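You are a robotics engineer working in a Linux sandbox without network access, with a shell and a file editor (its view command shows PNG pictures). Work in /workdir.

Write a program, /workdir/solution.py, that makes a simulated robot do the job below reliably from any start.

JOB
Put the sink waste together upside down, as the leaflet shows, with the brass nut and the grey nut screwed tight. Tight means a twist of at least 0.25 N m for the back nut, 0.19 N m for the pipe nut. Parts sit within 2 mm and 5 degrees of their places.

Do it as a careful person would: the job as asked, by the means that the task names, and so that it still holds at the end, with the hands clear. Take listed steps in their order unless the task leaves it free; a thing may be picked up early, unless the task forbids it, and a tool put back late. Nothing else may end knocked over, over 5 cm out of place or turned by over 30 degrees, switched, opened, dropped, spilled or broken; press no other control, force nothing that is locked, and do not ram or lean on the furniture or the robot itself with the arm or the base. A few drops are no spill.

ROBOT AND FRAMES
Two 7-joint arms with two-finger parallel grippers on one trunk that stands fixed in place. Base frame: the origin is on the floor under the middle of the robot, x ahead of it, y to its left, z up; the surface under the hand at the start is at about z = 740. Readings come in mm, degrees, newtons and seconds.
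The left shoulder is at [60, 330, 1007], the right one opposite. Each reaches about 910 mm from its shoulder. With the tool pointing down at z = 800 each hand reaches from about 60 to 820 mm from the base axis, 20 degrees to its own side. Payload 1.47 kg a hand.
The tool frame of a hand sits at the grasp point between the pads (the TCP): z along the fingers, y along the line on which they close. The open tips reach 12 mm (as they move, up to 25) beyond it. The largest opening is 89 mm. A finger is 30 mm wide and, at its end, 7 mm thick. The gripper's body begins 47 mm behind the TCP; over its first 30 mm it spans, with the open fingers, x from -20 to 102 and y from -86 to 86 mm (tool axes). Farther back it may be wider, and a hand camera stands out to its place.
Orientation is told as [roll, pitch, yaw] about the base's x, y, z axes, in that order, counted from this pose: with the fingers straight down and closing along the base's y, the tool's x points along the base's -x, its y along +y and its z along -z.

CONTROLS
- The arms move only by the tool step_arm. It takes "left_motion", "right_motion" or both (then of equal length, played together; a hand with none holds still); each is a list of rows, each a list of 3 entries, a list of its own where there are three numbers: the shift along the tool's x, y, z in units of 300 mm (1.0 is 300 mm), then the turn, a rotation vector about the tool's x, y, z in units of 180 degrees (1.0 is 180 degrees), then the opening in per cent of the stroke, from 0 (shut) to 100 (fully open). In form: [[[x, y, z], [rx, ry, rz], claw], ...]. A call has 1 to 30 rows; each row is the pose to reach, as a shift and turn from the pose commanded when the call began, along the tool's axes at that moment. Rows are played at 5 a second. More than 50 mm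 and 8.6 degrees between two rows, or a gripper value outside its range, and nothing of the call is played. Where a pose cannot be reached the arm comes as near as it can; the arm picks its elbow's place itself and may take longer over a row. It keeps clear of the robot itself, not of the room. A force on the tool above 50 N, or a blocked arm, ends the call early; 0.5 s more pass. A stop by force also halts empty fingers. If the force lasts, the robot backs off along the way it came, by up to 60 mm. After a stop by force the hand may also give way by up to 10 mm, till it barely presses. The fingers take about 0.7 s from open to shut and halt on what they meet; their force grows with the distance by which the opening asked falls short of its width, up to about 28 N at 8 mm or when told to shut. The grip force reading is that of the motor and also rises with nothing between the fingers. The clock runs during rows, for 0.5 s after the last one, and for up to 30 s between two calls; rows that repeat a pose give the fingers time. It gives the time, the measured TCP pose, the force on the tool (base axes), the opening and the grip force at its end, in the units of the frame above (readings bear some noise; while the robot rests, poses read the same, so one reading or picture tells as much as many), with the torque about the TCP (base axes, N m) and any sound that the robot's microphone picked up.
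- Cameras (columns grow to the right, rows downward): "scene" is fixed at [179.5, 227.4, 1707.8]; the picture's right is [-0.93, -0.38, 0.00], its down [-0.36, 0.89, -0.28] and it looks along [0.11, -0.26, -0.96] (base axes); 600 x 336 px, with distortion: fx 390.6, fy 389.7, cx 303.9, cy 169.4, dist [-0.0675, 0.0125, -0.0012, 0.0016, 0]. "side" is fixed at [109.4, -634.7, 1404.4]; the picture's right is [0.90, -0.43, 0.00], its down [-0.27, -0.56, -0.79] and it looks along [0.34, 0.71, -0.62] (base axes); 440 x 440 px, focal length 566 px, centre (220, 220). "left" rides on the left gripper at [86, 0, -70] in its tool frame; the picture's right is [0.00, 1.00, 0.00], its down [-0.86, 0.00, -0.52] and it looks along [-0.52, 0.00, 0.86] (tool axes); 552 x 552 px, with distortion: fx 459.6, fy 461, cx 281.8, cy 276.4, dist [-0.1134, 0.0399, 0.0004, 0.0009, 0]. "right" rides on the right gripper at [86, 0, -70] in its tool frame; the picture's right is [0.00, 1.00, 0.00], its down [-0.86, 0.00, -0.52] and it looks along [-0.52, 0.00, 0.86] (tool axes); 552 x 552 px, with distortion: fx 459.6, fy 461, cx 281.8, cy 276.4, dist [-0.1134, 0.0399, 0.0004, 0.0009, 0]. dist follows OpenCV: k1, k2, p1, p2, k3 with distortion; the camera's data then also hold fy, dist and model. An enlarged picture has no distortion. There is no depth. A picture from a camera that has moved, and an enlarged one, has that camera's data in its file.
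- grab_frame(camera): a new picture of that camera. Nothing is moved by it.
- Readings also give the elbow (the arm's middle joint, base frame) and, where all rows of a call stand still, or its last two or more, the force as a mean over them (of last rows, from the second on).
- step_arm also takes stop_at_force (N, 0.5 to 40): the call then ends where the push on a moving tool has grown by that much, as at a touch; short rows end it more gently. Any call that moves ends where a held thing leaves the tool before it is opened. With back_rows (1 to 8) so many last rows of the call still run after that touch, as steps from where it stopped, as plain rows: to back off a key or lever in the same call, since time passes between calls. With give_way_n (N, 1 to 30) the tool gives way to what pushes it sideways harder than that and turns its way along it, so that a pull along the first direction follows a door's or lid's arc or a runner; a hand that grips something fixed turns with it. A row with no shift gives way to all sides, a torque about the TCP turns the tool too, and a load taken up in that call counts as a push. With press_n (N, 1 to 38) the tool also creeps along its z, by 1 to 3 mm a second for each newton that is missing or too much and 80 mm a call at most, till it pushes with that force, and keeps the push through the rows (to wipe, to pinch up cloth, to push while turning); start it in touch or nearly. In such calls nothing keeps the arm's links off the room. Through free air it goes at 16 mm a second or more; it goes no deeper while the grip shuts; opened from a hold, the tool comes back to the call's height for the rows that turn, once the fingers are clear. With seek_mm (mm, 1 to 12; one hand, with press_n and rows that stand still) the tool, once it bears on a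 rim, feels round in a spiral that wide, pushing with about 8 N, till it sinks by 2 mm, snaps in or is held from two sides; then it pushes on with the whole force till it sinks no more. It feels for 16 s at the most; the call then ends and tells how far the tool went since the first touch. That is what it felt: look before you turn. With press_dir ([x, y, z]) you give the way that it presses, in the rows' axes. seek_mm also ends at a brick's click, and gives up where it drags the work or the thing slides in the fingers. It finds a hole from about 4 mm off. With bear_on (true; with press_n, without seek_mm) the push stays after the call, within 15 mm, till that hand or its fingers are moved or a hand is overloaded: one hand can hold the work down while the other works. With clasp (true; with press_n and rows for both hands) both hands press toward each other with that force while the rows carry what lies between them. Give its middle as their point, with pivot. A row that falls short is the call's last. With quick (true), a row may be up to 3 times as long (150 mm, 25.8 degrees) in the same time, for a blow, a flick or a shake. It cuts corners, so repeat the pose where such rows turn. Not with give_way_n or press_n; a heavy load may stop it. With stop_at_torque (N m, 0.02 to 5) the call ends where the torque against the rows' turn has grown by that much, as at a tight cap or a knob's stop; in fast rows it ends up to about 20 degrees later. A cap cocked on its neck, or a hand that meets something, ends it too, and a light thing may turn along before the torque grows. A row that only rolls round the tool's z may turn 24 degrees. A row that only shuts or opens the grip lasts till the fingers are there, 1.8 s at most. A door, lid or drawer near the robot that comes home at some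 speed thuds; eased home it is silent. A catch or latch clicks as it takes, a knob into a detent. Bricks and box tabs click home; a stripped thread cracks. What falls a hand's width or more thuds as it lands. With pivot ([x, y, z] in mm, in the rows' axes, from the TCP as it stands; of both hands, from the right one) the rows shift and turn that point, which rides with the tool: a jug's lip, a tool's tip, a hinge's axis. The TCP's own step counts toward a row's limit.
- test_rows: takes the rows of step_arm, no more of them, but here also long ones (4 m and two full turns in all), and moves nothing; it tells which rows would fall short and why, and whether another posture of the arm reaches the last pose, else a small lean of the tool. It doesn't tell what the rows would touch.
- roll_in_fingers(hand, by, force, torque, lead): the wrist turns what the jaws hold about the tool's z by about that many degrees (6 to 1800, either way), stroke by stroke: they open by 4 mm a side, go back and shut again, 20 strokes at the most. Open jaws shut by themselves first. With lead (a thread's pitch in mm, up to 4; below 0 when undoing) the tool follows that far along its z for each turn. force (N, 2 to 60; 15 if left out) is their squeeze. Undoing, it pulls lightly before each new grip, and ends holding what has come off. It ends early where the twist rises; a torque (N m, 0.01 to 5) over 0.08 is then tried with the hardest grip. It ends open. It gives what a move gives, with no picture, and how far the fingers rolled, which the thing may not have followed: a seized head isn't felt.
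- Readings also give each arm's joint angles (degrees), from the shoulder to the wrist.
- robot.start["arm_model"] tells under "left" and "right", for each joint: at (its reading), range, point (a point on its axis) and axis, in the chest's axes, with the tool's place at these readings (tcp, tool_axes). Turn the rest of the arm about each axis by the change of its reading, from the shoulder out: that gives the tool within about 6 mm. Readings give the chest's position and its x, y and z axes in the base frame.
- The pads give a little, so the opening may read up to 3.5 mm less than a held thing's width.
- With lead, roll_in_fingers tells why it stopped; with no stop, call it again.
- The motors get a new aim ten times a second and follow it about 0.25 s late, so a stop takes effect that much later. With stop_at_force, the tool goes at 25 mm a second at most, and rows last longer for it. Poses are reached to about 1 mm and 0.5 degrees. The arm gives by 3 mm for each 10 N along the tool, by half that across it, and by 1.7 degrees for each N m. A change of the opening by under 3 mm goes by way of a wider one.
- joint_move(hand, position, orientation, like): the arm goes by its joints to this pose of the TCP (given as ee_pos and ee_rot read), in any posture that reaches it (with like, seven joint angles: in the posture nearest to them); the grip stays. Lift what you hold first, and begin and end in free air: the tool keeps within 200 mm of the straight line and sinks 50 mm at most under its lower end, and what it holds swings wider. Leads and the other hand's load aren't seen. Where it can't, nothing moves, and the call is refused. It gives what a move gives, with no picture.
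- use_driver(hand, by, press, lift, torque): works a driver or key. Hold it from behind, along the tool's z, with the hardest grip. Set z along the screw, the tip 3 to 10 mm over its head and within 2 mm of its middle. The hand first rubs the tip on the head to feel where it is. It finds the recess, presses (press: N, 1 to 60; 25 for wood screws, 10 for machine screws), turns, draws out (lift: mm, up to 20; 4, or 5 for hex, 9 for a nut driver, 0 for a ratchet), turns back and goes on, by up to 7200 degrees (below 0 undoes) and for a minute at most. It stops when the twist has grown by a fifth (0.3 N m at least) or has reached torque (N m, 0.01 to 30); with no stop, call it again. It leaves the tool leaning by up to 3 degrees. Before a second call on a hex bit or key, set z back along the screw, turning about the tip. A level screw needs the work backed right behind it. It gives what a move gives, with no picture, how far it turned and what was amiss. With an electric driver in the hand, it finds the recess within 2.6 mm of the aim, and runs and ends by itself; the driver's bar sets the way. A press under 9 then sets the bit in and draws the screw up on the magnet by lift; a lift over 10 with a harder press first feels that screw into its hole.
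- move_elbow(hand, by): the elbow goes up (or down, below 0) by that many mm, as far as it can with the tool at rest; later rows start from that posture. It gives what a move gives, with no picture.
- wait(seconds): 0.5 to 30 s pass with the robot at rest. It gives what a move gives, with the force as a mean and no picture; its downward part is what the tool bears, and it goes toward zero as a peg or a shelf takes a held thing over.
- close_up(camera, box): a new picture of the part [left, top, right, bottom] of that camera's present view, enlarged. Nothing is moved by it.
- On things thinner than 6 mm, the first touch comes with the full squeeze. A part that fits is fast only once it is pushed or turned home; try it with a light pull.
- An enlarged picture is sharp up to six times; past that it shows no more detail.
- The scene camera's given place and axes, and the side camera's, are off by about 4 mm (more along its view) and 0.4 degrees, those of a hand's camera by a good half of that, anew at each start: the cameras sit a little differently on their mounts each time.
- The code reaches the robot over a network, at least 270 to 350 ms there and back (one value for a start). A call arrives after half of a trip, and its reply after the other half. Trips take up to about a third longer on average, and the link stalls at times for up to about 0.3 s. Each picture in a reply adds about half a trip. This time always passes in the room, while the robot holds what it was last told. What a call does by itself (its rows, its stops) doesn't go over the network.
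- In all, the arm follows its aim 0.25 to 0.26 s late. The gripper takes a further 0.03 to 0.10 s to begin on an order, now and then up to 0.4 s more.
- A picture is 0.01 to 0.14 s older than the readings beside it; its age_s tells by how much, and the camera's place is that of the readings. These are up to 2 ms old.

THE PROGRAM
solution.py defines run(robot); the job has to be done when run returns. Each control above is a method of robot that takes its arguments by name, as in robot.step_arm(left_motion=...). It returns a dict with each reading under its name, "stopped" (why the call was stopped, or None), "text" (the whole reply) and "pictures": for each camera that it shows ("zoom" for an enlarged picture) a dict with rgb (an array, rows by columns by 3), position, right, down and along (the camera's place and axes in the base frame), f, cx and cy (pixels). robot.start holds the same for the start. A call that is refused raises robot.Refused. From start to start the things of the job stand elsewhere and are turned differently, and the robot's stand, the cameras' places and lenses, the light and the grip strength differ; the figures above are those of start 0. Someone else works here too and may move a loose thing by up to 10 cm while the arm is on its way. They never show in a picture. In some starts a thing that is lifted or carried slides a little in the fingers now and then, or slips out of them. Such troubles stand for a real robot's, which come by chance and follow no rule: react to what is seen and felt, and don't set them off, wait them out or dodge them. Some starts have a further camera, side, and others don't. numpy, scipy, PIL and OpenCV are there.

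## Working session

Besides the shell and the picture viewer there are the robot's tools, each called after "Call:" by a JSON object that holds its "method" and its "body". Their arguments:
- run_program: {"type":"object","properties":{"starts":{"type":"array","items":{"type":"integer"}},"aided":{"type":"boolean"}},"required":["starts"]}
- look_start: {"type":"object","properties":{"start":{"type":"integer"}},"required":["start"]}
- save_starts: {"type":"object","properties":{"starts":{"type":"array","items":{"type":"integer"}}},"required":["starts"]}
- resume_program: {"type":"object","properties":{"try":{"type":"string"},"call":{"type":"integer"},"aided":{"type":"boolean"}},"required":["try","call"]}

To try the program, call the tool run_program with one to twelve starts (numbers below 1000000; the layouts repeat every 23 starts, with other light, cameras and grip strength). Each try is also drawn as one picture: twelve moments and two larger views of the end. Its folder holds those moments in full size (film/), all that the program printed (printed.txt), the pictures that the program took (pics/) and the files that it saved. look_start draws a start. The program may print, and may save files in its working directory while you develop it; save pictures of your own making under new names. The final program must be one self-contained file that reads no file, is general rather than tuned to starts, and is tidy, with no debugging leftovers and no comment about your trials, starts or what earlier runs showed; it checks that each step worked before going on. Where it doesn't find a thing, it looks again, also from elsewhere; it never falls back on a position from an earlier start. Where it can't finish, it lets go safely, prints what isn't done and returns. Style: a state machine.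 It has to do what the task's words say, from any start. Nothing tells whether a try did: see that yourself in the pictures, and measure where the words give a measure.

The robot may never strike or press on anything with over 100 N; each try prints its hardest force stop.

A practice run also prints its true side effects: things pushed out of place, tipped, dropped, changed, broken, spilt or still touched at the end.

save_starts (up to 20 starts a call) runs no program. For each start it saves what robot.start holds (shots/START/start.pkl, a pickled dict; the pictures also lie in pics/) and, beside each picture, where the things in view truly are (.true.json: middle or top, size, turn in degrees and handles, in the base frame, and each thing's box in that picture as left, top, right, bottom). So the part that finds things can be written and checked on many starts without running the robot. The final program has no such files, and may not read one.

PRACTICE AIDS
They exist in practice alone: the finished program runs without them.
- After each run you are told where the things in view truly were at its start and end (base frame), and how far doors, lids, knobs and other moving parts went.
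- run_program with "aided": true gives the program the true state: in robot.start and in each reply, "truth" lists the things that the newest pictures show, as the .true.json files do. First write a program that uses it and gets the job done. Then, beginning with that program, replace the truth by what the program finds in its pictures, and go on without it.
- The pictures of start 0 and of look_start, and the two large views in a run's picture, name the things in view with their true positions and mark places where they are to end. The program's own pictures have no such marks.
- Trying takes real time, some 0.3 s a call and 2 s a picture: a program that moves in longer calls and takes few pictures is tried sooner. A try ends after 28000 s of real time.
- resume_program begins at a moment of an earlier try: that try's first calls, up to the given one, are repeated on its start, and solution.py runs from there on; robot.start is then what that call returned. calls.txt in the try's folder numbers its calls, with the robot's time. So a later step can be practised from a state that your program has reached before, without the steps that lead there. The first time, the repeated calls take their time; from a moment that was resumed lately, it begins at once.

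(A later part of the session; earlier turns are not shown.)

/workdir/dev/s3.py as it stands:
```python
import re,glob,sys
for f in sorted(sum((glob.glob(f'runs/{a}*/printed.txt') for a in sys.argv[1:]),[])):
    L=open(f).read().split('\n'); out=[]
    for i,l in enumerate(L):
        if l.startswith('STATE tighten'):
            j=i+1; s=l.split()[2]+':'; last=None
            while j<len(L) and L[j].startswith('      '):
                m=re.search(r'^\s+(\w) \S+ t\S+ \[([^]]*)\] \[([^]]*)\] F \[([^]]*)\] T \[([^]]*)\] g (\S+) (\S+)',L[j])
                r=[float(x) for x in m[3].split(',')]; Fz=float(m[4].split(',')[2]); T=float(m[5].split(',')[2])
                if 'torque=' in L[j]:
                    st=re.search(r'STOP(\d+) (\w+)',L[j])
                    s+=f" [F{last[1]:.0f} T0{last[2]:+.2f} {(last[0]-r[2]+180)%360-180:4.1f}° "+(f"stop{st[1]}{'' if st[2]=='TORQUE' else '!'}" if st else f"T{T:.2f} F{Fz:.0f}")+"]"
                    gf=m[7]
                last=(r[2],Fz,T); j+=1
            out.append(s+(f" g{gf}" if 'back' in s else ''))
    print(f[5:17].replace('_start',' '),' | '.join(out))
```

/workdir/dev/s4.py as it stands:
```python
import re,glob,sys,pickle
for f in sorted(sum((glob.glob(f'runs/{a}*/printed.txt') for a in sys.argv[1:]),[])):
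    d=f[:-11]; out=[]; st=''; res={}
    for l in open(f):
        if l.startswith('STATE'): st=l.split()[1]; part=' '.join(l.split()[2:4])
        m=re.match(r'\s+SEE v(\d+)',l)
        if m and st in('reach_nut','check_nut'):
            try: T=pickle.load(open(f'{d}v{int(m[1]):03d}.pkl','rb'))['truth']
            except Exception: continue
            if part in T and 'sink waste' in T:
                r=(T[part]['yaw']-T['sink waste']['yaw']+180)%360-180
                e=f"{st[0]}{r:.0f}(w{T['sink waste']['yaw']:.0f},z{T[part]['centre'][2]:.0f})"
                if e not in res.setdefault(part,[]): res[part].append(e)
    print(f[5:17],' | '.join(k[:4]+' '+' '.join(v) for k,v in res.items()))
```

```bash
cd /workdir && sed -n 520,601p src/f_job.py; cat src/d_arm.py
```

```text
        self.tool = top.at_height(arm.pose.p[2])

    def bear_down(self):
        """Presses the stack on the board, so that the waste does not turn along. Gives the push that this takes."""
        arm, wanted = self.arm, THREADS[self.part].press
        push = 0.85 * wanted
        for _ in range(4):
            self.pass_through([arm.pushing(self.tool, push)], step=8, rest=3)
            sunk, felt = self.tool.p[2] - arm.pose.p[2], arm.read('mean force')[2]
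            self.tool, push = self.tool.shifted(-UP * sunk), push - sunk / YIELD_DOWN
            if abs(felt - wanted) < 2 or push > MOST_PUSH - 2:
                break
            push = min(push * wanted / max(felt, 0.7 * wanted), MOST_PUSH)
        return push

    def twist(self, angle, factor):
        """Turns the pressed nut slowly, and tells whether it stood so many times its twist."""
        torque = factor * THREADS[self.part].twist
        stood = self.turn_nut(angle, 3, self.bear_down(), torque) or self.arm.read('wrist_torque')[2] > torque + 0.05
        self.tool = self.tool.turned(-UP * self.turned(), self.room.foot)
        self.arm.move(self.tool, step=10)
        return stood

    def tighten(self):
        """Turns the nut hard, and then tries whether it stands its twist."""
        if self.part is PIPE_NUT:
            self.tread()
        self.twist(min(self.sweep - 15, 30), 2)
        if self.twist(15, 1.25):
            self.tight.append(self.part)
        self.arm.move(self.tool, self.tool.shifted(UP * 3), opening=self.part.opening)
        return self.check

    def check_nut(self):
        """Looks how far down its thread the nut is."""
        nut, room, tight = self.part, self.room, self.part in self.tight
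        self.tight = [other for other in self.tight if other is not nut]
        sighting = self.see_stacked(nut)
        if sighting.score < SEEN:
            raise Trouble(f'the {nut.name} is not to be seen on the stack')
        room.move_stack(sighting.pose.p)
        height = np.clip(sighting.pose.p[2] - room.foot[2], nut.seat, THREADS[nut].start)
        if tight and height < nut.seat + 4:
            room.poses[nut] = Pose.along(room.foot + UP * nut.seat)
            self.tight.append(nut)
            return self.advance()
        room.poses[nut] = Pose.along(room.foot + UP * height)
        return self.again(self.reach_nut)

    # ---- the end, and troubles

    def finish(self):
        self.travel(self.arm, self.arm.home)
        print('The sink waste is put together, and both nuts are tight.')

    def recover(self):
        """Sees what the hand still holds, and goes on from what is then the case."""
        arm = self.arm
        if self.grip and not self.holds(self.part):
            self.room.last_seen[self.part], self.grip = arm.pose @ self.grip.inverse(), None
        if arm.opening == 0 and not self.grip:
            arm.open(self.part.opening)
        if not (self.room.board and self.room.missing):
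            return self.choose
        return self.find_stack if self.setbacks % 3 else self.set_down if self.grip else self.check_top

    def give_up(self):
        """Sets down what the hand holds, takes the hand away and tells what is left to do."""
        try:
            self.repeats = 0
            if self.recover() and self.grip:
                self.set_down()
            self.travel(self.arm, self.arm.home)
        except Trouble as trouble:
            print('Setback:', trouble)
        undone = [f'the {part.name} is not on' for part in self.room.missing]
        undone += [f'the {nut.name} is not tight' for nut in THREADS if nut not in self.tight]
        print('Not done:', '; '.join(undone or ['the hand is not parked']))


def run(robot):
    Job(robot).run()

# ---------------------------------------------------------------- the arms

MOST_ROWS = 30

# How a hand gives to each newton from below: up and outward in mm, and by tilting in degrees.
YIELD_DOWN, YIELD_INWARD, YIELD_TILT = 0.6, 0.28, 0.05


class Trouble(Exception):
    """A step did not work."""


class Chain:
    """The joints of an arm: tells which poses it reaches, and in what posture."""

    def __init__(self, model, chest):
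        self.at, self.limits = np.array(model['at']), np.array(model['range'])
        self.points = chest.to_world(np.array(model['point']))
        self.axes = unit(np.array(model['axis']) @ chest.R.T)
        self.tool = chest @ Pose(np.array(model['tcp']), np.array(model['tool_axes']).T)
        self.shoulder = self.points[0]

    def forward(self, joints):
        """The tool's pose, and a point on each joint's axis and its direction."""
        moved, points, axes = IDENTITY, [], []
        for point, axis, angle in zip(self.points, self.axes, joints - self.at):
            points.append(moved.to_world(point))
            axes.append(moved.R @ axis)
            moved = moved @ IDENTITY.turned(axis * angle, point)
        return moved @ self.tool, np.array(points), np.array(axes)

    def spare(self, joints):
        """How far the joints are from their ends, from a straight elbow or wrist, and from the other arm's foot."""
        apart = np.hypot(*(self.forward(joints)[1] - self.shoulder * [1, -1, 1]).T[:2]).min() / 2 - 83
        return np.r_[joints - self.limits[:, 0], self.limits[:, 1] - joints, joints[3] - 30, joints[5], apart]

    def posture(self, pose):
        """Joint angles for the pose with the elbow upright, or None if the arm would be near an end."""
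        facing = azimuth(pose.p - 250 * pose.z - self.shoulder)
        joints = np.array([facing * self.axes[0][2], 0, 0, 100, 0, 95, 0])
        tool, _, axes = self.forward(joints)
        joints[6] = rotvec(swing(pose.z, tool.z) @ pose.R @ tool.R.T) @ axes[6]
        for _ in range(15):
            tool, points, axes = self.forward(joints)
            miss = np.r_[pose.p - tool.p, 200 * np.radians(rotvec(pose.R @ tool.R.T))]
            if np.abs(miss).max() < 1:
                return wrap(joints) if self.spare(wrap(joints)).min() > 15 else None
            jacobian = np.c_[np.cross(axes, tool.p - points), 200 * axes].T * [1, 1, 0, 1, 1, 1, 1]
            step = np.degrees(jacobian.T @ np.linalg.solve(jacobian @ jacobian.T + 50 * np.eye(6), miss))
            joints = joints + step * min(1, 30 / np.abs(step).max())
        return None

    def strain(self, joints):
        """A cost for a posture: it grows near the ends of the arm's reach."""
        return np.inf if joints is None else (np.maximum(40 - self.spare(joints), 0) ** 2).sum() / 200


def effort(joints, other):
    """A cost for going from one posture to another."""
    return np.abs(joints - other).max() / 150


class Link:
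    """The robot and the newest readings that it gave."""

    def __init__(self, robot):
        self.robot, self.readings = robot, robot.start

    def call(self, control, **arguments):
        """Runs a control and tells why it was stopped, if it was."""
        try:
            self.readings = getattr(self.robot, control)(**arguments)
        except self.robot.Refused as refusal:
            raise Trouble(f'{control} was refused: {refusal}') from None
        return self.readings['stopped'] or ''


class Arm:
    """One arm with its hand and its camera."""

    def __init__(self, link, side):
        start = link.robot.start
        self.link, self.side, self.sign = link, side, 1 if side == 'left' else -1
        chest = Pose(np.array(start['chest position']), np.array(start['chest axes']).T)
        self.chain = Chain(start['arm_model'][side], chest)
        self.aim, self.opening, self.mount, self.balks = self.pose, FULL_GAP, IDENTITY, []
        self.home = Pose(np.array([300, 520 * self.sign, 1080.0]), tool_axes(180))
        self.lens = View(start['pictures'][side], self.pose, self.gap, IDENTITY)

    def read(self, name):
        return np.array(self.link.readings[f'{self.side}_{name}'], float)

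    @property
    def pose(self):
        axes = Rotation.from_euler('xyz', self.read('ee_rot'), degrees=True).as_matrix() @ FINGERS_DOWN
        return Pose(self.read('ee_pos'), axes)

    @property
    def gap(self):
        return float(self.read('finger_gap'))

    @property
    def joints(self):
        return self.read('joint angles')

    @property
    def lag(self):
        """In free air: what to add to a pose, in its own frame, so that the hand really takes it."""
        return self.pose.inverse() @ self.aim

    def effort(self, joints):
        """A cost for taking that posture; it is higher if the other arm has to make room first."""
        return effort(joints, self.joints) + 2 * (np.linalg.norm(self.aim.p - self.home.p) < 10)

    def balks_near(self, tool):
        """How many poses like this one the arm has lately failed to get to."""
        return sum(np.linalg.norm(flat(tool.p - p)) < 200 and np.trace(tool.R.T @ R) > 2.8 for p, R in self.balks)

    def is_far(self, joints):
        """Whether a straight way would not lead to that posture, or a joint has far to go."""
        halfway = self.chain.forward((joints + self.joints) / 2)[0]
        change = np.abs(joints - self.joints) / ([1] * 6 + [2])
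        return change.max() > 42 or np.linalg.norm(rotvec(halfway.R @ self.aim.R.T)) > 80 or self.balks_near(self.aim)

    def follow(self, steps, rest=1, **limits):
        """Plays a row for each step: a pose for the hand or an opening for the fingers. Tells why it was stopped."""
        rows = [(self.aim, self.opening)]
        for step in steps + steps[-1:] * rest:
            rows.append((step, rows[-1][1]) if isinstance(step, Pose) else (rows[-1][0], step))
        for first in range(1, len(rows), MOST_ROWS):
            batch = rows[first:first + MOST_ROWS]
            moves = [(self.aim.inverse() @ pose, min(opening / FULL_GAP, 1)) for pose, opening in batch]
            motion = [[list(move.p / 300), list(rotvec(move.R) / 180), 100 * share] for move, share in moves]
            stopped = self.link.call('step_arm', **{self.side + '_motion': motion}, **limits)
            self.aim, self.opening = batch[-1]
            if stopped:
                self.aim = self.pose
                self.balks += [self.aim] * ('blocked' in stopped)
                return stopped
        return ''

    def move(self, *targets, step=40, opening=None, **options):
        """Goes through the targets on straight lines; a new opening is taken at the first of them."""
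        legs = [start.towards(end, step, 8) for start, end in zip((self.aim, *targets), targets)]
        legs[0] += [opening] * (opening not in (None, self.opening))
        return self.follow(sum(legs, []), **options)

    def pushing(self, pose, newtons):
        """What to ask for so that the hand, held fast in a pose, pushes straight down: the arm yields aslant."""
        inward = unit(flat(self.chain.shoulder - pose.p))
        tilted = pose.turned(cross(inward, UP) * YIELD_TILT * newtons, pose.p)
        return tilted.shifted((YIELD_INWARD * inward - YIELD_DOWN * UP) * newtons)

    def relax(self):
        """Takes off the force with which the hand pushes on something."""
        self.move(self.pose, step=10)

    def seek(self):
        """Feels round for the way down past a rim."""
        self.follow([self.aim], 0, press_n=10, press_dir=list(-self.aim.R[2]), seek_mm=3)
        self.aim = self.pose.shifted(-UP * 0.5 * self.read('contact_force')[2])
        self.relax()

    def settle(self, within=0.5):
        """In free air, takes out what is left between the pose that was asked for and the measured one."""
        target = self.aim
        for _ in range(3):
            miss, askew = self.pose.p - target.p, np.linalg.norm(rotvec(self.pose.R @ target.R.T)) > 0.6
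            if np.linalg.norm(miss) < within and not askew:
                return
            self.aim = Pose(self.pose.p - 0.4 * np.clip(miss, -1, 1), self.pose.R if askew else target.R)
            self.move(target, step=20, rest=2)
        if np.linalg.norm(self.pose.p - target.p) > 4:
            self.aim = self.pose
            self.balks.append(target)
            raise Trouble(f'the {self.side} arm does not get to its place')

    def jump(self, target):
        """Goes by the joints, which also sets the elbow upright again. The target is a balk until it is reached."""
        angles = Rotation.from_matrix(target.R @ FINGERS_DOWN).as_euler('xyz', degrees=True)
        self.balks.append(target)
        if self.link.call('joint_move', hand=self.side, position=list(target.p), orientation=list(angles),
                          like=list(self.chain.posture(target))):
            self.aim = self.pose
            raise Trouble(f'the {self.side} arm was stopped on its way')
        self.aim = self.balks.pop()

    def open(self, opening):
        self.follow([opening], 2)

    def facing(self, point, axes, distance, aside=0):
        """The tool's pose, with these axes, from which the camera looks at a point."""
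        return Pose(point - axes @ CAMERA.to_world(np.array([aside, 0, distance])), axes)

    def look(self, points=None, margin=12):
        """A picture: of the whole view, or enlarged round the points."""
        if points is None:
            picture = self.link.robot.grab_frame(camera=self.side)['pictures'][self.side]
        else:
            lens = self.lens.moved(self.pose, self.gap)
            size, pixels = np.array(lens.rgb.shape[1::-1]) - 1, lens.project(points)
            half = min(np.ptp(pixels, axis=0).max() / 2 + margin * lens.scale(points[0]), size.min() / 2)
            middle = np.clip((pixels.min(0) + pixels.max(0)) / 2, half, size - half)
            box = [int(edge) for edge in np.r_[middle - half, middle + half]]
            picture = self.link.robot.close_up(camera=self.side, box=box)['pictures']['zoom']
        return View(picture, self.pose, self.gap, self.mount)
```

```bash
cd /workdir && ls runs | tail -30; cat dev/ov2.sh; cat dev/dbg.py
```

```text
035_start126
035_start127
035_start128
035_start129
035_start130
035_start137
036_start140
036_start141
036_start142
036_start143
036_start144
036_start145
036_start146
036_start147
036_start148
036_start149
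036_start150
036_start151
037_start152
037_start153
037_start154
037_start155
037_start156
037_start157
037_start158
037_start159
037_start160
037_start161
037_start162
037_start163
# ov2.sh 037 : setbacks and rare states of a run
for d in runs/$1_*; do echo "== $d $(grep -c 'STATE approach' $d/printed.txt) appr, $(grep -c 'STATE align' $d/printed.txt) align, $(grep -c 'STATE tighten' $d/printed.txt) tighten, seeks $(grep -c 'eek_mm' $d/printed.txt) $(grep -o 'STATE \(shake_down\|set_down\|make_room\|check_top\|find_part\)' $d/printed.txt | sort | uniq -c | tr '\n' ' ')"; grep "Setback\|Not done\|EXP\|REFUSED" $d/printed.txt | cut -c1-150; grep -o "heard: [^']*\|the [a-z]* [a-z ]* leant[^']*" $d/printed.txt | sort | uniq -c; done

# ---- debug layer
import time as _time, pickle as _pickle
np.set_printoptions(precision=1,suppress=True,linewidth=220)
_call=Link.call
_D={'n':0,'truth':{},'views':0,'depth':0}
CAP=1700
class _Cap(BaseException): pass
def _brief(s):
    import re
    s=re.sub(r'stopped in row (\d+) \(\w+ hand\): ',r'STOP\1 ',s); s=re.sub('; the commanded pose.*','',s)
    return s.replace('the torque grew by the amount asked','TORQUE').replace('the force on the tool changed by as much as was asked','TOUCH')
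def call(self,control,**kw):
    if self.readings['t']>CAP: raise _Cap()
    try: st=_call(self,control,**kw)
    except Trouble:
        print('REFUSED',control,{k:np.round(v) if k!='hand' else v for k,v in kw.items() if 'motion' not in k}); raise
    r=self.readings
    h=kw.get('hand') or ('left' if 'left_motion' in kw else 'right' if 'right_motion' in kw else None)
    if h is None: return st
    n=len(kw.get(h+'_motion',[]))
    print(f"      {h[0]} {control[:5]}{n} t{r['t']}",r[h+'_ee_pos'],r[h+'_ee_rot'],'F',r.get(h+'_mean force',r[h+'_contact_force']),'T',r[h+'_wrist_torque'],'g',r[h+'_finger_gap'],r[h+'_grasp_force'],'q',[int(q) for q in r[h+'_joint angles']],_brief(r['stopped'] or ''),[l for l in r['text'].split('\n') if not l.startswith(('left_','right_','chest','t:','stopped')) and 'joints allow' not in l and 'stops so far' not in l] or '',' '.join(f'{k[-6:]}={v:.2f}' for k,v in kw.items() if k in ('press_n','seek_mm','stop_at_torque','stop_at_force')),flush=True)
    return st
Link.call=call
_look=Arm.look
def look(self,*a,**k):
    v=_look(self,*a,**k); _D['views']+=1; v.number=_D['views']
    try: _pickle.dump(dict(rgb=cv2.imencode('.png',v.rgb)[1],camera=tuple(v.camera),hand=tuple(v.hand),fingers=v.fingers,focal=v.focal,centre=v.centre,distortion=v.distortion,truth=dict(_D['truth'])),open(f'v{v.number:03d}.pkl','wb'))
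    except Exception as e: print('no save',e)
    return v
Arm.look=look
def _wrapfit(name):
    f=globals()[name]
    def g(view,part,*a,**k):
        _D['depth']+=1; s=f(view,part,*a,**k); _D['depth']-=1
        if _D['depth']==0 and k.get('rounds')!=1:
            t=_D['truth'].get(part.name); m=part.middle(s.pose) if s.pose else None
            print(f"    SEE v{getattr(view,'number',0)} {part.name} {s.score:.2f}",m,s.pose and 'tilt %.1f'%angle_between(s.pose.z,UP),('err %s tilt %s'%(m-t['centre'],t.get('tilt'))) if t and s.pose else '',flush=True)
            try: _pickle.dump((part.name,s.pose and tuple(s.pose),[(p.name,tuple(q)) for p,q in (a[1] if len(a)>1 else [])],[tuple(q) for q in (a[0] if isinstance(a[0],list) else [a[0]])]),open(f"v{view.number:03d}.fit",'ab'))
            except Exception as e: pass
        return s
    globals()[name]=g
_wrapfit('refine'); _wrapfit('best_of')
def _wrapstate(name):
    f=getattr(Job,name)
    def g(self,*a,**k):
        print(f"STATE {name} {self.part and self.part.name} t{self.link.readings['t']} cpu{_time.process_time():.0f}",flush=True); return f(self,*a,**k)
    setattr(Job,name,g)
for _n in 'clear_view find_waste calibrate find_leaflet survey find_part approach grasp align insert check set_down find_stack reach_nut screw tighten check_nut shake_down make_room check_top finish recover give_up turn_over'.split():
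    if hasattr(Job,_n): _wrapstate(_n)
_sm=solve_mount
def solve_mount(s):
    r=_sm(s); print('    MOUNT',len(s),r[0].p,rotvec(r[0].R)*10,r[1],'miss %.2f'%r[2]); return r
class _Spy:
    def __init__(self,robot): self.r=robot
    def __getattr__(self,n):
        f=getattr(self.r,n)
        if n not in ('grab_frame','close_up'): return f
        def g(**k):
            r=f(**k); _D['truth']={t['name']:t for t in r.get('truth',[])}; return r
        return g
def _setup(job): pass
#EXP
def run(robot):
    job=Job(_Spy(robot)); _setup(job)
    try: job.run()
    except _Cap: print('TIME CAP')
    print(' '*2500); print('END t',job.link.readings['t'],'stack',len(job.room.stack),'tight',len(job.tight))
```

```bash
cd /workdir && grep -n -B14 -A25 "Setback" runs/037_start154/printed.txt | cut -c1-260
```

```text
99-      r step_3 t180.2 [429.8, -11.8, 779.5] [-0.8, -0.1, -90.4] F [0.15, -0.18, 0.02] T [-0.05, 0.03, -0.07] g 84.1 0.1 q [41, 21, -1, 123, 1, 36, -50]   
100-STATE check fibre washer t180.2 cpu27
101-      r step_8 t183.3 [429.3, 2.6, 850.9] [-0.2, 0.1, -89.9] F [-0.03, 0.18, 0.34] T [0.0, -0.01, 0.02] g 88.7 0.0 q [42, 13, 0, 120, 0, 46, -48]   
102-    SEE v38 fibre washer 0.73 [429.1 -11.2 758.4] tilt 0.6 
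103-STATE approach back nut t183.3 cpu28
104-      r step_10 t188.2 [473.9, 86.5, 863.2] [-0.2, 0.1, -89.9] F [0.2, -0.1, 0.0] T [-0.01, -0.01, 0.0] g 77.6 0.1 q [44, 28, 1, 96, 0, 55, -44]   
105-      r step_4 t191.8 [473.6, 85.2, 800.5] [-0.2, 0.1, -89.9] F [0.7, 0.3, 0.1] T [-0.01, 0.04, 0.0] g 77.6 0.0 q [45, 33, 0, 99, 0, 47, -45]   _force=10.00
106-    SEE v39 back nut 0.70 [474.4  87.6 755.9] tilt 0.7 
107-STATE grasp back nut t191.8 cpu28
108-      r step_4 t194.3 [475.4, 88.7, 786.8] [0.3, -0.1, -89.9] F [0.1, 0.8, 0.8] T [0.01, 0.03, 0.01] g 77.6 0.0 q [45, 35, 0, 98, 0, 46, -44]   
109-      r step_5 t196.3 [474.5, 88.1, 774.2] [0.0, 0.1, -90.2] F [-0.1, -0.5, 1.1] T [0.02, 0.02, 0.01] g 77.6 0.0 q [45, 36, 0, 98, 0, 44, -44]   _force=6.00
110-      r step_3 t198.5 [474.5, 88.1, 774.4] [-0.1, 0.1, -90.2] F [0.1, -0.12, -0.02] T [-0.03, 0.02, 0.0] g 61.9 27.9 q [45, 36, 0, 98, 0, 44, -44]   
111-STATE align back nut t198.5 cpu28
112-      r step_13 t201.1 [460.6, 61.1, 821.2] [0.6, 0.5, -85.5] F [1.7, 0.4, 2.7] T [-0.04, 0.08, 0.0] g 0.1 23.2 q [43, 26, 1, 106, 0, 46, -49] STOP8 the held thing left the tool  
113:Setback: the right hand was stopped on its way
114-STATE recover back nut t201.1 cpu29
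115-      r step_3 t203.1 [458.2, 59.5, 816.0] [0.1, 0.1, -85.5] F [-0.1, 0.11, -0.19] T [-0.01, -0.03, 0.02] g 77.4 0.0 q [43, 27, 1, 106, 0, 46, -49]   
116-STATE find_stack back nut t203.1 cpu29
117-      r step_13 t207.0 [428.3, -49.9, 971.0] [-0.7, 30.5, -90.4] F [-0.13, -0.14, 0.47] T [0.0, 0.02, 0.01] g 88.7 0.0 q [29, -9, -2, 133, 37, 48, -85]   
118-      r step_3 t208.5 [429.8, -50.0, 972.3] [0.0, 30.8, -90.0] F [-0.05, -0.2, 0.04] T [-0.02, 0.01, 0.01] g 88.7 0.0 q [29, -10, -2, 133, 37, 48, -86]   
119-    SEE v41 sink waste 0.69 [429.8 -10.7 771.5] tilt 0.0 
120-STATE check back nut t208.5 cpu29
121-      r step_7 t212.5 [423.1, -0.9, 868.1] [0.0, -0.1, -59.7] F [-0.5, -0.7, 0.1] T [-0.03, 0.0, -0.02] g 88.7 0.1 q [36, 10, 5, 120, -1, 48, -77]   
122-    SEE v42 back nut 0.00 None None 
123-STATE find_part back nut t212.5 cpu29
124-      r step_5 t215.6 [482.7, 28.4, 963.9] [0.2, 31.0, -59.5] F [0.9, -0.6, -0.7] T [0.02, -0.02, -0.03] g 88.7 0.0 q [22, 16, 7, 101, 31, 66, -104]   
125-    SEE v44 back nut 0.73 [472.8  86.4 758.1] tilt 1.1 
126-    SEE v45 back nut 0.58 [473.2  86.9 744.3] tilt 166.3 
127-STATE approach back nut t215.6 cpu32
128-      r step_11 t225.0 [471.9, 85.3, 860.5] [0.0, 0.1, -14.9] F [-0.7, -0.1, 0.5] T [0.01, 0.0, 0.01] g 78.1 0.1 q [39, 28, 6, 96, -3, 55, -117]   
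129-      r step_4 t228.6 [470.3, 85.1, 801.1] [0.0, 0.1, -14.9] F [0.0, -0.1, 0.1] T [-0.04, 0.01, -0.01] g 78.1 0.0 q [39, 33, 6, 99, -4, 47, -116]   _force=10.00
130-      r step_3 t230.0 [473.4, 85.9, 802.3] [0.0, 0.1, -14.9] F [-0.15, -0.05, -0.25] T [-0.02, 0.01, 0.01] g 77.5 0.0 q [39, 33, 6, 98, -4, 47, -116]   
131-    SEE v46 back nut 0.69 [472.2  86.4 756. ] tilt 0.7 
132-STATE grasp back nut t230.0 cpu34
133-      r step_4 t232.7 [473.8, 86.2, 789.2] [0.0, 0.1, -14.9] F [0.1, 0.3, 0.2] T [0.02, -0.01, -0.02] g 77.5 0.1 q [39, 35, 6, 98, -5, 46, -116]   
134-      r step_6 t234.8 [472.3, 86.9, 773.2] [-0.1, -0.4, -14.9] F [-0.2, -0.2, 0.0] T [0.0, 0.0, 0.01] g 77.5 0.1 q [39, 36, 6, 99, -6, 44, -115]   _force=6.00
135-      r step_3 t236.7 [472.3, 86.8, 773.3] [-0.1, -0.4, -14.9] F [-0.02, -0.17, 0.14] T [-0.01, 0.01, -0.02] g 61.6 27.9 q [39, 36, 6, 99, -6, 44, -115]   
136-STATE align back nut t236.7 cpu34
137-      r step_13 t240.4 [421.8, 0.4, 836.6] [-0.1, -0.6, -44.6] F [0.3, -0.5, -0.8] T [-0.04, -0.04, -0.01] g 61.6 27.6 q [41, 14, 1, 122, -1, 43, -91]   
138-    SEE v47 back nut 0.76 [421.3   0.8 820. ] tilt 0.4 
```

```bash
cd /workdir && cat src/e_room.py
```

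```text
# ---------------------------------------------------------------- the room

TABLE_MIDDLE = np.array([470.0, 0.0, 740.0])
BOARD_HEIGHT = 8.0
BAR_HALF = np.array([46.0, 9.0])
TALLEST = BOARD_HEIGHT + PIPE.height
TRUNK = 130.0


class Room:
    """What is known of the table: the parts, the board, the bars under the washers and the leaflet."""

    def __init__(self):
        self.poses, self.last_seen, self.stack = {}, {}, [WASTE]
        self.board, self.bars, self.leaflet = None, {}, None

    @property
    def foot(self):
        return self.poses[WASTE].p

    @property
    def table(self):
        return self.foot[2] - BOARD_HEIGHT if WASTE in self.poses else TABLE_MIDDLE[2]

    @property
    def ceiling(self):
        """A height that no part reaches."""
        return max([self.table + TALLEST] + [part.highest(pose) for part, pose in self.poses.items()])

    @property
    def anchor(self):
        """The part of the stack that the next part goes over or into."""
        return [part for part in self.stack if part in (WASTE, SEAL, PIPE)][-1]

    @property
    def marker(self):
        """The part by which the stack is known."""
        return BACK_NUT if BACK_NUT in self.stack else WASTE

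    @property
    def missing(self):
        return [part for part in PARTS if part not in self.stack]

    @property
    def mouth(self):
        return self.anchor.top(self.poses[self.anchor])

    def others(self, *skip):
        return [(part, pose) for part, pose in self.poses.items() if part not in skip]

    def stacked(self, *skip, shift=0):
        return [(part, self.poses[part].shifted(shift)) for part in self.stack if part not in skip]

    def landing(self, part):
        """Where a part comes to rest when it is put on the stack."""
        return Pose.along(self.foot + UP * (THREADS[part].start if part in THREADS else part.seat))

    def note(self, part, pose):
        """Notes where a loose part is. A washer lies flat on the board or the table, or at first on its bar."""
        upright, washer = abs(pose.z[2]) > np.cos(np.radians(4)), part in WASHERS
        pose = part.centred(part.middle(pose), UP * np.sign(pose.z[2])) if upright else pose
        if washer and pose.p[2] > self.foot[2] + 4:
            if part not in self.last_seen:
                self.bars[part] = pose.p
        elif washer and upright:
            pose = pose.at_height(self.foot[2] if pose.p[2] > self.table + BOARD_HEIGHT / 2 else self.table)
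        self.poses[part] = self.last_seen[part] = pose

    def move_stack(self, point):
        """Notes that the stack's axis goes through this point."""
        self.poses.update(self.stacked(shift=flat(point - self.foot)))

    def floor(self, points):
        """The height of the table, the board or a bar under each point; until they are seen, of what may be there."""
        if not self.board:
            return np.full(len(points), self.table + TALLEST)
        level = np.full(len(points), self.table)
        bars = [Block(Pose(top, self.board.top.R), BAR_HALF) for top in self.bars.values()]
        for top, half in [self.board] + bars:
            level[(np.abs(top.to_local(points)[:, :2]) < half + 2).all(1)] = top.p[2]
        return level

    def headroom(self, points):
        return (points[:, 2] - self.floor(points)).min()

    def clearance(self, points, skip=()):
        """How far the points keep from the parts and the leaflet."""
        gaps = [part.distance(pose, points) for part, pose in self.others(*skip)]
        if self.leaflet:
            gaps.append(self.leaflet.to_local(points)[:, 2].min() - 6)
        return min(gaps, default=np.inf)

    def crowding(self, tool, gaps=(FULL_GAP,), skip=()):
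        """A cost for the hand being there: near things, near the trunk, or low beyond the board's ends."""
        points = tool.to_world(hand_skin(*gaps))
        headroom = self.headroom(points)
        clearance = self.clearance(points, skip) if headroom > 0.9 else 0
        if clearance < 1.5:
            return np.inf
        cost = (max(14 - clearance, 0) / 6) ** 2 + max(3 - headroom, 0) / 2 + max(TRUNK - points[:, 0].min(), 0) / 10
        if self.board:
            beyond = np.abs(self.board.top.to_local(points)[:, 1]) - self.board.half[1] - 10
            cost += max(np.minimum(beyond, self.table + 70 - points[:, 2]).max(), 0) / 6
        return cost

    def before_leaflet(self, point, margin=-25):
        return not self.leaflet or self.leaflet.to_local(point)[2] > margin

    def possible(self, part, pose):
        """Whether a part can be there: not in the table, the air, another part or the leaflet's drawings.

        One that stands steeply on its rim needs another part to lean on.
        """
        steep = abs(pose.z[2]) < 0.8 and (part in WASHERS or abs(pose.z[2]) > 0.33)
        gap = min((other.distance(there, part.points(pose)) for other, there in self.others(part)), default=99)
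        return (-15 < part.lowest(pose) - self.table < 60 and self.before_leaflet(part.middle(pose), 8)
                and gap > -5 and (gap < 10 or not steep))


# ---------------------------------------------------------------- planning

HOVER = 20.0

Choice = namedtuple('Choice', 'cost arm tool joints')
NO_CHOICE = Choice(np.inf, None, None, None)


def cheapest(choices):
    return min(choices, key=lambda choice: choice.cost, default=NO_CHOICE)


def drawn_back(tool):
    """Where a hand waits and looks before it goes round a part of the stack."""
    return tool.shifted(UP * 50 - 65 * flat(tool.z))


def drawn_in(arm, tool):
    """The pose, or one nearby, that the arm reaches while it keeps well off the other shoulder."""
    for shift, goal in product(range(0, 181, 30), (TABLE_MIDDLE, arm.chain.shoulder)):
        near = tool.shifted(unit(flat(goal - tool.p)) * shift)
        apart = np.linalg.norm(flat(near.p - arm.chain.shoulder * [1, -1, 1]))
        if apart > 300 and arm.chain.posture(near) is not None:
            return near
    return tool


def stance(part, grip):
    """The pose in which a held part is let go over a floor at height 0: as near upright as the hand allows."""
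    hand = grip.to_world(hand_skin(*part.gaps))
    for tilt in range(0, 181, 4):
        pose = IDENTITY.turned(unit(cross(grip.z, -UP)) * tilt, UP * part.height / 2)
        lowest = min(pose.to_world(hand)[:, 2].min() - 1.5, part.lowest(pose))
        if part.lowest(pose) - lowest < 7:
            break
    return pose.shifted(-UP * lowest)


def feasible(choice, task):
    if choice.cost == np.inf:
        raise Trouble(f'there is no way to {task}')
    return choice


class Planner:
    """Chooses the arm and the pose of the hand for looking, picking up, putting down and screwing.

    doubt adds chance to the costs, so that what has failed is not tried the same way again.
    """

    def __init__(self, room):
        self.room, self.doubt, self.dice = room, 0.0, np.random.default_rng(0)

    def choice(self, arm, tool, cost):
        """Adds what the pose costs that arm: strain, a wrist joint near things, and late failures."""
        joints = arm.chain.posture(tool) if cost < np.inf else None
        if joints is not None:
            cost += max(100 - self.room.clearance(arm.chain.forward(joints)[1][5:6]), 0) / 4
        return Choice(cost + arm.chain.strain(joints) + 8 * arm.balks_near(tool), arm, tool, joints)

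    def chance(self):
        return self.doubt * self.dice.random()

    def nearest(self, choices):
        """The best choice, counting the way to it from where its arm is."""
        return cheapest(choice._replace(cost=choice.cost + choice.arm.effort(choice.joints) + self.chance())
                        for choice in choices if choice.cost < np.inf)

    def vantage(self, arms, point, pitch, distance):
        """A pose from which a camera looks at the point."""
        tools = [(arm, arm.facing(point, tool_axes(yaw, pitch), distance)) for arm in arms for yaw in range(0, 360, 30)]
        choices = (self.choice(arm, tool, self.room.crowding(tool)) for arm, tool in tools)
        return feasible(self.nearest(choices), 'look at the place')

    def lift(self, part, grip):
        """How far above its landing the part must be let go, for the hand to keep off the stack."""
        points = (self.room.landing(part) @ grip).to_world(hand_skin(*part.gaps))
        margin = 3 if PIPE in self.room.stack else 0.9
        for lift in range(part.drop[0], part.drop[1] + 1):
            if all(other.distance(pose, points + UP * lift) > margin for other, pose in self.room.stacked()):
                return lift
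        return np.inf

    def placings(self, arm, part, grip, foot, rise):
        """The ways to stand the held part upright on that foot, coming down from so much higher."""
        skip = self.room.stack + [part]
        tools = [Pose(foot, turn(UP * yaw)) @ grip for yaw in range(0, 360, 15)]
        lows = [self.choice(arm, tool, self.room.crowding(tool, part.gaps, skip)) for tool in tools]
        highs = [self.choice(arm, low.tool.shifted(UP * rise), low.cost) for low in lows]
        return [low._replace(cost=high.cost) for low, high in zip(lows, highs) if high.cost < np.inf]

    def fittings(self, arm, part, grip):
        """The ways to put the held part on the stack."""
        lift, room = self.lift(part, grip), self.room
        if lift == np.inf:
            return []
        foot = room.landing(part).p + UP * lift
        return self.placings(arm, part, grip, foot, room.mouth[2] + HOVER - foot[2])

    def hover(self, fitting, part, grip):
        """A pose over the stack from which the camera sees the stack's mouth past the held part."""
        room, arm = self.room, fitting.arm
        above = fitting.tool.shifted(UP * (room.mouth[2] + HOVER - (fitting.tool @ grip.inverse()).p[2]))
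        rim = room.mouth + ring(17)
        back = unit(flat(room.mouth - above.to_world(CAMERA.p)))

        def cost(shift):
            tool = above.shifted(shift)
            hidden = 1 - arm.lens.moved(tool, part.width).shows(rim, [(part, tool @ grip.inverse())]).mean()
            crowding = room.crowding(tool, part.gaps, room.stack)
            return 10 * max(hidden, 0.2) + np.linalg.norm(shift) / 20 + crowding + self.chance()

        shifts = [back * out + UP * up for out in (-15, 0, 15, 30, 45) for up in (0, 20, 40)]
        return above.shifted(min(shifts, key=cost))

    def grips(self, part):
        """The ways to close round a part with the fingers level: cost, height, pitch and the tool's pose."""
        pose = self.room.poses[part]
        pose = Pose(pose.p, pose.R @ turn(UP * azimuth(pose.R[2])))
        heights, pitches = part.grips, (0, 10, -10, 20, -20, 30, -30, 45, -45)
        if pose.z[2] < -0.5:
            heights, pitches = (part.height - 16, part.height - 19), (-115, -125, -135)
        elif pose.z[2] < 0.5 or part is PIPE:
            pitches = range(-60, 106, 15)
        for rank, height in enumerate(heights):
            for pitch, yaw in product(pitches, range(0, 360, 15)):
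                tool = pose @ part.grip(height, yaw, pitch)
                slant, askew = angle_between(tool.z, -UP), abs(tool.R[2, 1])
                if askew > 0.14 or slant > 68:
                    continue
                if part.distance(pose, tool.to_world(hand_skin(part.opening))) > 3:
                    cost = rank / (1 if part in WASHERS else 2) + (pitch / (45 if part is PIPE else 14)) ** 2
                    cost += (slant / 50) ** 2 + 5 * askew
                    yield cost + self.room.crowding(tool, part.gaps, [part]) + self.chance(), height, pitch, tool

    def pick(self, arms, part):
        """The best way to take a part; one from which it has to be set down and taken anew comes last."""
        found, fittings = NO_CHOICE, {}
        for cost, height, pitch, tool in sorted(self.grips(part), key=lambda grip: grip[0]):
            if cost >= found.cost:
                break
            grip = part.grip(height, 0, pitch)
            detour = 15 + angle_between(stance(part, grip).z, UP)
            for arm in arms:
                choice = self.choice(arm, tool, cost)
                if choice.cost >= found.cost or arm.chain.posture(tool.shifted(UP * 120)) is None:
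                    continue
                if (arm, height, pitch) not in fittings:
                    fittings[arm, height, pitch] = self.fittings(arm, part, grip)
                onward = [way.cost + effort(way.joints, choice.joints) for way in fittings[arm, height, pitch]]
                total = choice.cost + min(onward + [detour]) + arm.effort(choice.joints) / 2
                found = cheapest([found, choice._replace(cost=total)])
        return found

    def free_spot(self, arms, arm, part, grip):
        """A way to set the held part down on the board, where both arms reach it if that can be."""
        top, half = self.room.board
        spots = [top.to_world(np.array([x, y, 0]))
                 for x in np.linspace(-1, 1, 5) * (half[0] - 40) for y in np.linspace(-1, 1, 13) * (half[1] - 40)]
        costs = []
        for spot in spots:
            rim = spot + np.vstack([ring(part.radius + 22), ring(0, 1)]) + UP
            gap = self.room.clearance(rim, [part]) if self.room.floor(rim).max() <= spot[2] else 0
            reach = max(np.linalg.norm(flat(spot - other.chain.shoulder)) for other in arms)
            costs.append(reach / 50 + max(30 - gap, 0) / 10 + self.chance() if gap > 0 else np.inf)
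        for k in np.argsort(costs)[:min(12, np.isfinite(costs).sum())]:
            choice = self.nearest(way._replace(cost=way.cost + self.room.crowding(way.tool, part.gaps, [part]))
                                  for way in self.placings(arm, part, stance(part, grip) @ grip, spots[k], HOVER))
            if choice.cost < np.inf:
                return choice
        raise Trouble(f'there is no room to set the {part.name} down')

    def stroke(self, arms, nut):
        """The best start for turning a nut clockwise, and the angle through which the hand can turn from it."""
        thread, found = THREADS[nut], (NO_CHOICE, 0)
        tools = [self.room.poses[nut] @ nut.grip(thread.grip, yaw, thread.pitch) for yaw in range(360, 0, -10)]
        costs = [self.room.crowding(tool, nut.gaps, self.room.stack) for tool in tools]
        for arm in arms:
            stretch = max(np.linalg.norm(flat(self.room.foot - arm.chain.shoulder)) - 560, 0) / 30
            ways = [self.choice(arm, tool, cost + stretch) for tool, cost in zip(tools, costs)] * 2
            for first in range(len(tools)):
                worst = ways[first].cost
                waiting = self.choice(arm, drawn_back(tools[first]), 0 if worst < np.inf else worst)
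                if waiting.cost == np.inf:
                    continue
                start = waiting.cost + self.chance() + arm.effort(waiting.joints) / 2
                for count in range(1, 25):
                    before, way = ways[first + count - 1:first + count + 1]
                    worst = max(worst, way.cost)
                    if worst == np.inf or np.abs(way.joints - before.joints).max() > 30:
                        break
                    if count >= 4 and start + worst + 40 / count < found[0].cost:
                        found = ways[first]._replace(cost=start + worst + 40 / count), 10 * count
        return feasible(found[0], f'turn the {nut.name}'), found[1]

    def route(self, arm, target, skin, least, swing_over):
        """The poses above the two ends of a way between which the hand, given as points, passes everything.

        The hand keeps above the height least, and goes by its joints if it is to swing over.
        """
        room, ends = self.room, (arm.aim, target)
        lows = [end.to_world(skin)[:, 2].min() for end in ends]
        for level in least + np.arange(0, 260, 15):
            start, end = (end.shifted(UP * max(level - low, 0)) for end, low in zip(ends, lows))
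            end = drawn_in(arm, end) if swing_over else end
            last = arm.chain.posture(end)
            if last is None:
                break
            way = [start] + start.towards(end, 15, 8)
            if swing_over:
                first = arm.chain.posture(start)
                first = arm.joints if first is None or effort(first, arm.joints) > 0.6 else first
                way = [arm.chain.forward(joints)[0] for joints in np.linspace(first, last, 12)[1:]]
            points = np.vstack([pose.to_world(skin) for pose in way])
            if min(room.headroom(points), room.clearance(points)) > (25 if swing_over else 15):
                return start, end
        raise Trouble(f'the {arm.side} arm has no clear way')

    def low_route(self, arm, target, skin):
        """A way for a hand and its load, given as points, that is no higher than it must be: a part may slip."""
        room, start = self.room, arm.aim
        thirds = zip(np.linspace(start.p, target.p, 4), np.linspace(arm.joints, arm.chain.posture(target), 4))
        corners = [start, *[Pose(p, arm.chain.forward(joints)[0].R) for p, joints in thirds][1:3], target]
        way, heights = sum((a.towards(b, 18, 7) for a, b in zip(corners, corners[1:])), [start, start]), []
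        for pose in way:
            points = pose.to_world(skin)
            rises = room.table + 40 - points[:, 2].min() + np.arange(0, 240, 8)
            rise = next((rise for rise in rises if room.clearance(points + UP * rise) > 12), None)
            if rise is None:
                raise Trouble(f'the {arm.side} arm has no clear way')
            heights.append(pose.p[2] + rise)
        heights = np.r_[start.p[2], maximum_filter1d(heights, 3), target.p[2]]
        heights = np.minimum(np.maximum.accumulate(heights), np.maximum.accumulate(heights[::-1])[::-1])
        return [pose.at_height(z) for pose, z in zip(way, heights[1:])]
```

```bash
cd /workdir && python dev/s3.py 037; python dev/s4.py 036; grep -h -o "STOP[0-9]* [^_]*" runs/03[5-7]_*/printed.txt | sed 's/STOP[0-9]* //' | cut -c1-110 | sort | uniq -c | sort -rn | head; grep -n "THREADS\|Thread" src/b_model.py
```

```text
037 152 back: [F36 T0-0.01 29.0° T0.44 F36] [F35 T0+0.11  0.2° stop2] g27.5 | pipe: [F36 T0+0.03 21.0° stop9] [F35 T0+0.05  0.2° stop2]
037 153 back: [F38 T0+0.01  3.9° stop3] [F36 T0+0.14  1.7° stop3] g27.7 | pipe: [F36 T0-0.01 18.6° stop9] [F36 T0+0.19  1.7° stop3]
037 154 back: [F37 T0-0.02 29.1° T0.51 F39] [F36 T0-0.12  0.6° stop2] g28.2 | pipe: [F36 T0+0.03 12.3° stop6] [F35 T0+0.08  3.1° stop3]
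037 155 back: [F39 T0+0.03  4.0° stop3] [F37 T0-0.10  0.4° stop2] g27.2 | pipe: [F34 T0-0.05 13.5° stop7] [F36 T0-0.04  0.5° stop2]
037 156 back: [F37 T0+0.04 28.9° T0.36 F35] [F37 T0-0.03  0.4° stop2] g20.4 | pipe: [F34 T0+0.10 28.3° stop11] [F35 T0+0.10  0.3° stop2]
037 157 back: [F38 T0-0.01 29.3° T0.25 F37] [F37 T0-0.03  0.7° stop2] g27.8 | pipe: [F36 T0+0.03 13.8° stop7] [F35 T0+0.10  0.8° stop2]
037 158 back: [F38 T0-0.03  4.4° stop3] [F36 T0+0.06  0.3° stop2] g21.5 | pipe: [F34 T0+0.05 25.2° stop11] [F36 T0-0.09  1.7° stop3]
037 159 back: [F38 T0-0.18 28.7° T0.38 F33] [F35 T0+0.15  0.5° stop2] g22.6 | pipe: [F36 T0+0.10 17.7° stop8] [F34 T0-0.09  0.4° stop2]
037 160 back: [F37 T0+0.24 29.1° T0.31 F34] [F38 T0+0.11  0.9° stop2] g28.0 | pipe: [F35 T0+0.11 13.4° stop6] [F35 T0+0.03  0.7° stop2]
037 161 back: [F39 T0-0.01 29.0° T0.29 F34] [F36 T0+0.02  0.4° stop2] g27.9 | pipe: [F36 T0-0.06 13.7° stop8] [F34 T0+0.07  0.7° stop2]
037 162 back: [F39 T0+0.00  4.9° stop3] [F37 T0-0.12  0.3° stop2] g26.2 | pipe: [F33 T0-0.10 28.4° T0.34 F34] [F35 T0-0.13 -0.2° stop2]
037 163 back: [F38 T0+0.01 24.9° stop11] [F38 T0+0.01  0.4° stop2] g20.0 | pipe: [F35 T0-0.19 12.8° stop7] [F36 T0-0.09 -0.1° stop2]
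036_start140 back r-17(w-92,z777) c-23(w-142,z767) | pipe r141(w-144,z805) c141(w171,z796)
036_start141 back r25(w-90,z777) c19(w-43,z767) | pipe r106(w-41,z805) c106(w-111,z796)
036_start142 back r120(w-93,z777) c115(w-96,z767) | pipe r166(w-96,z805) c166(w-114,z796)
036_start143 back r135(w-89,z777) c129(w-127,z767) | pipe r-70(w-127,z805) c-59(w-151,z796)
036_start144 back r13(w-90,z777) c7(w-115,z767) | pipe r16(w-115,z805) c16(w-169,z796)
036_start145 back r-76(w-90,z777) c-82(w-106,z767) | pipe r-70(w-106,z805) c-70(w-133,z796)
036_start146 back r102(w-90,z777) c96(w-121,z767) | pipe r56(w-121,z805) c57(w166,z796)
036_start147 back r-168(w-90,z777) c-174(w-125,z767) | pipe r31(w-129,z805) c31(w-157,z796)
036_start148 back r-160(w-90,z777) c-165(w-102,z767) r-165(w-102,z767) c-166(w-131,z767) | pipe r-67(w-131,z805) c-66(w-180,z796)
036_start149 back r-2(w-91,z777) c-8(w-137,z767) | pipe r104(w-137,z805) c104(w-170,z796)
036_start150 back r-10(w-90,z777) c-16(w-112,z767)
036_start151 back r-18(w-90,z777) c-24(w-120,z767) | pipe r148(w-123,z805) c148(w-138,z796)
    120 TORQUE  torque=0.10
     87 TOUCH  
     31 TORQUE  torque=0.31
     26 TORQUE  torque=0.24
     23 TORQUE  torque=0.38
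     16 TORQUE  torque=0.50
      9 the held thing left the tool  
      3 the arm was blocked (forearm on something outside) ['the left forearm leant on something, up to 58 N', 'hardes
      2 the force on the tool passed its limit at 50 N (the readings are from after the stop)  torque=0.50
      2 the arm was blocked (forearm on something outside) ['the left forearm leant on something, up to 66 N', 'hardes
166:Thread = namedtuple('Thread', 'start lead twist grip pitch press')
167:THREADS = {BACK_NUT: Thread(21, 2.4, 0.25, 5.5, 0, 37), PIPE_NUT: Thread(44, 2.3, 0.19, 12, 43, 35)}
```

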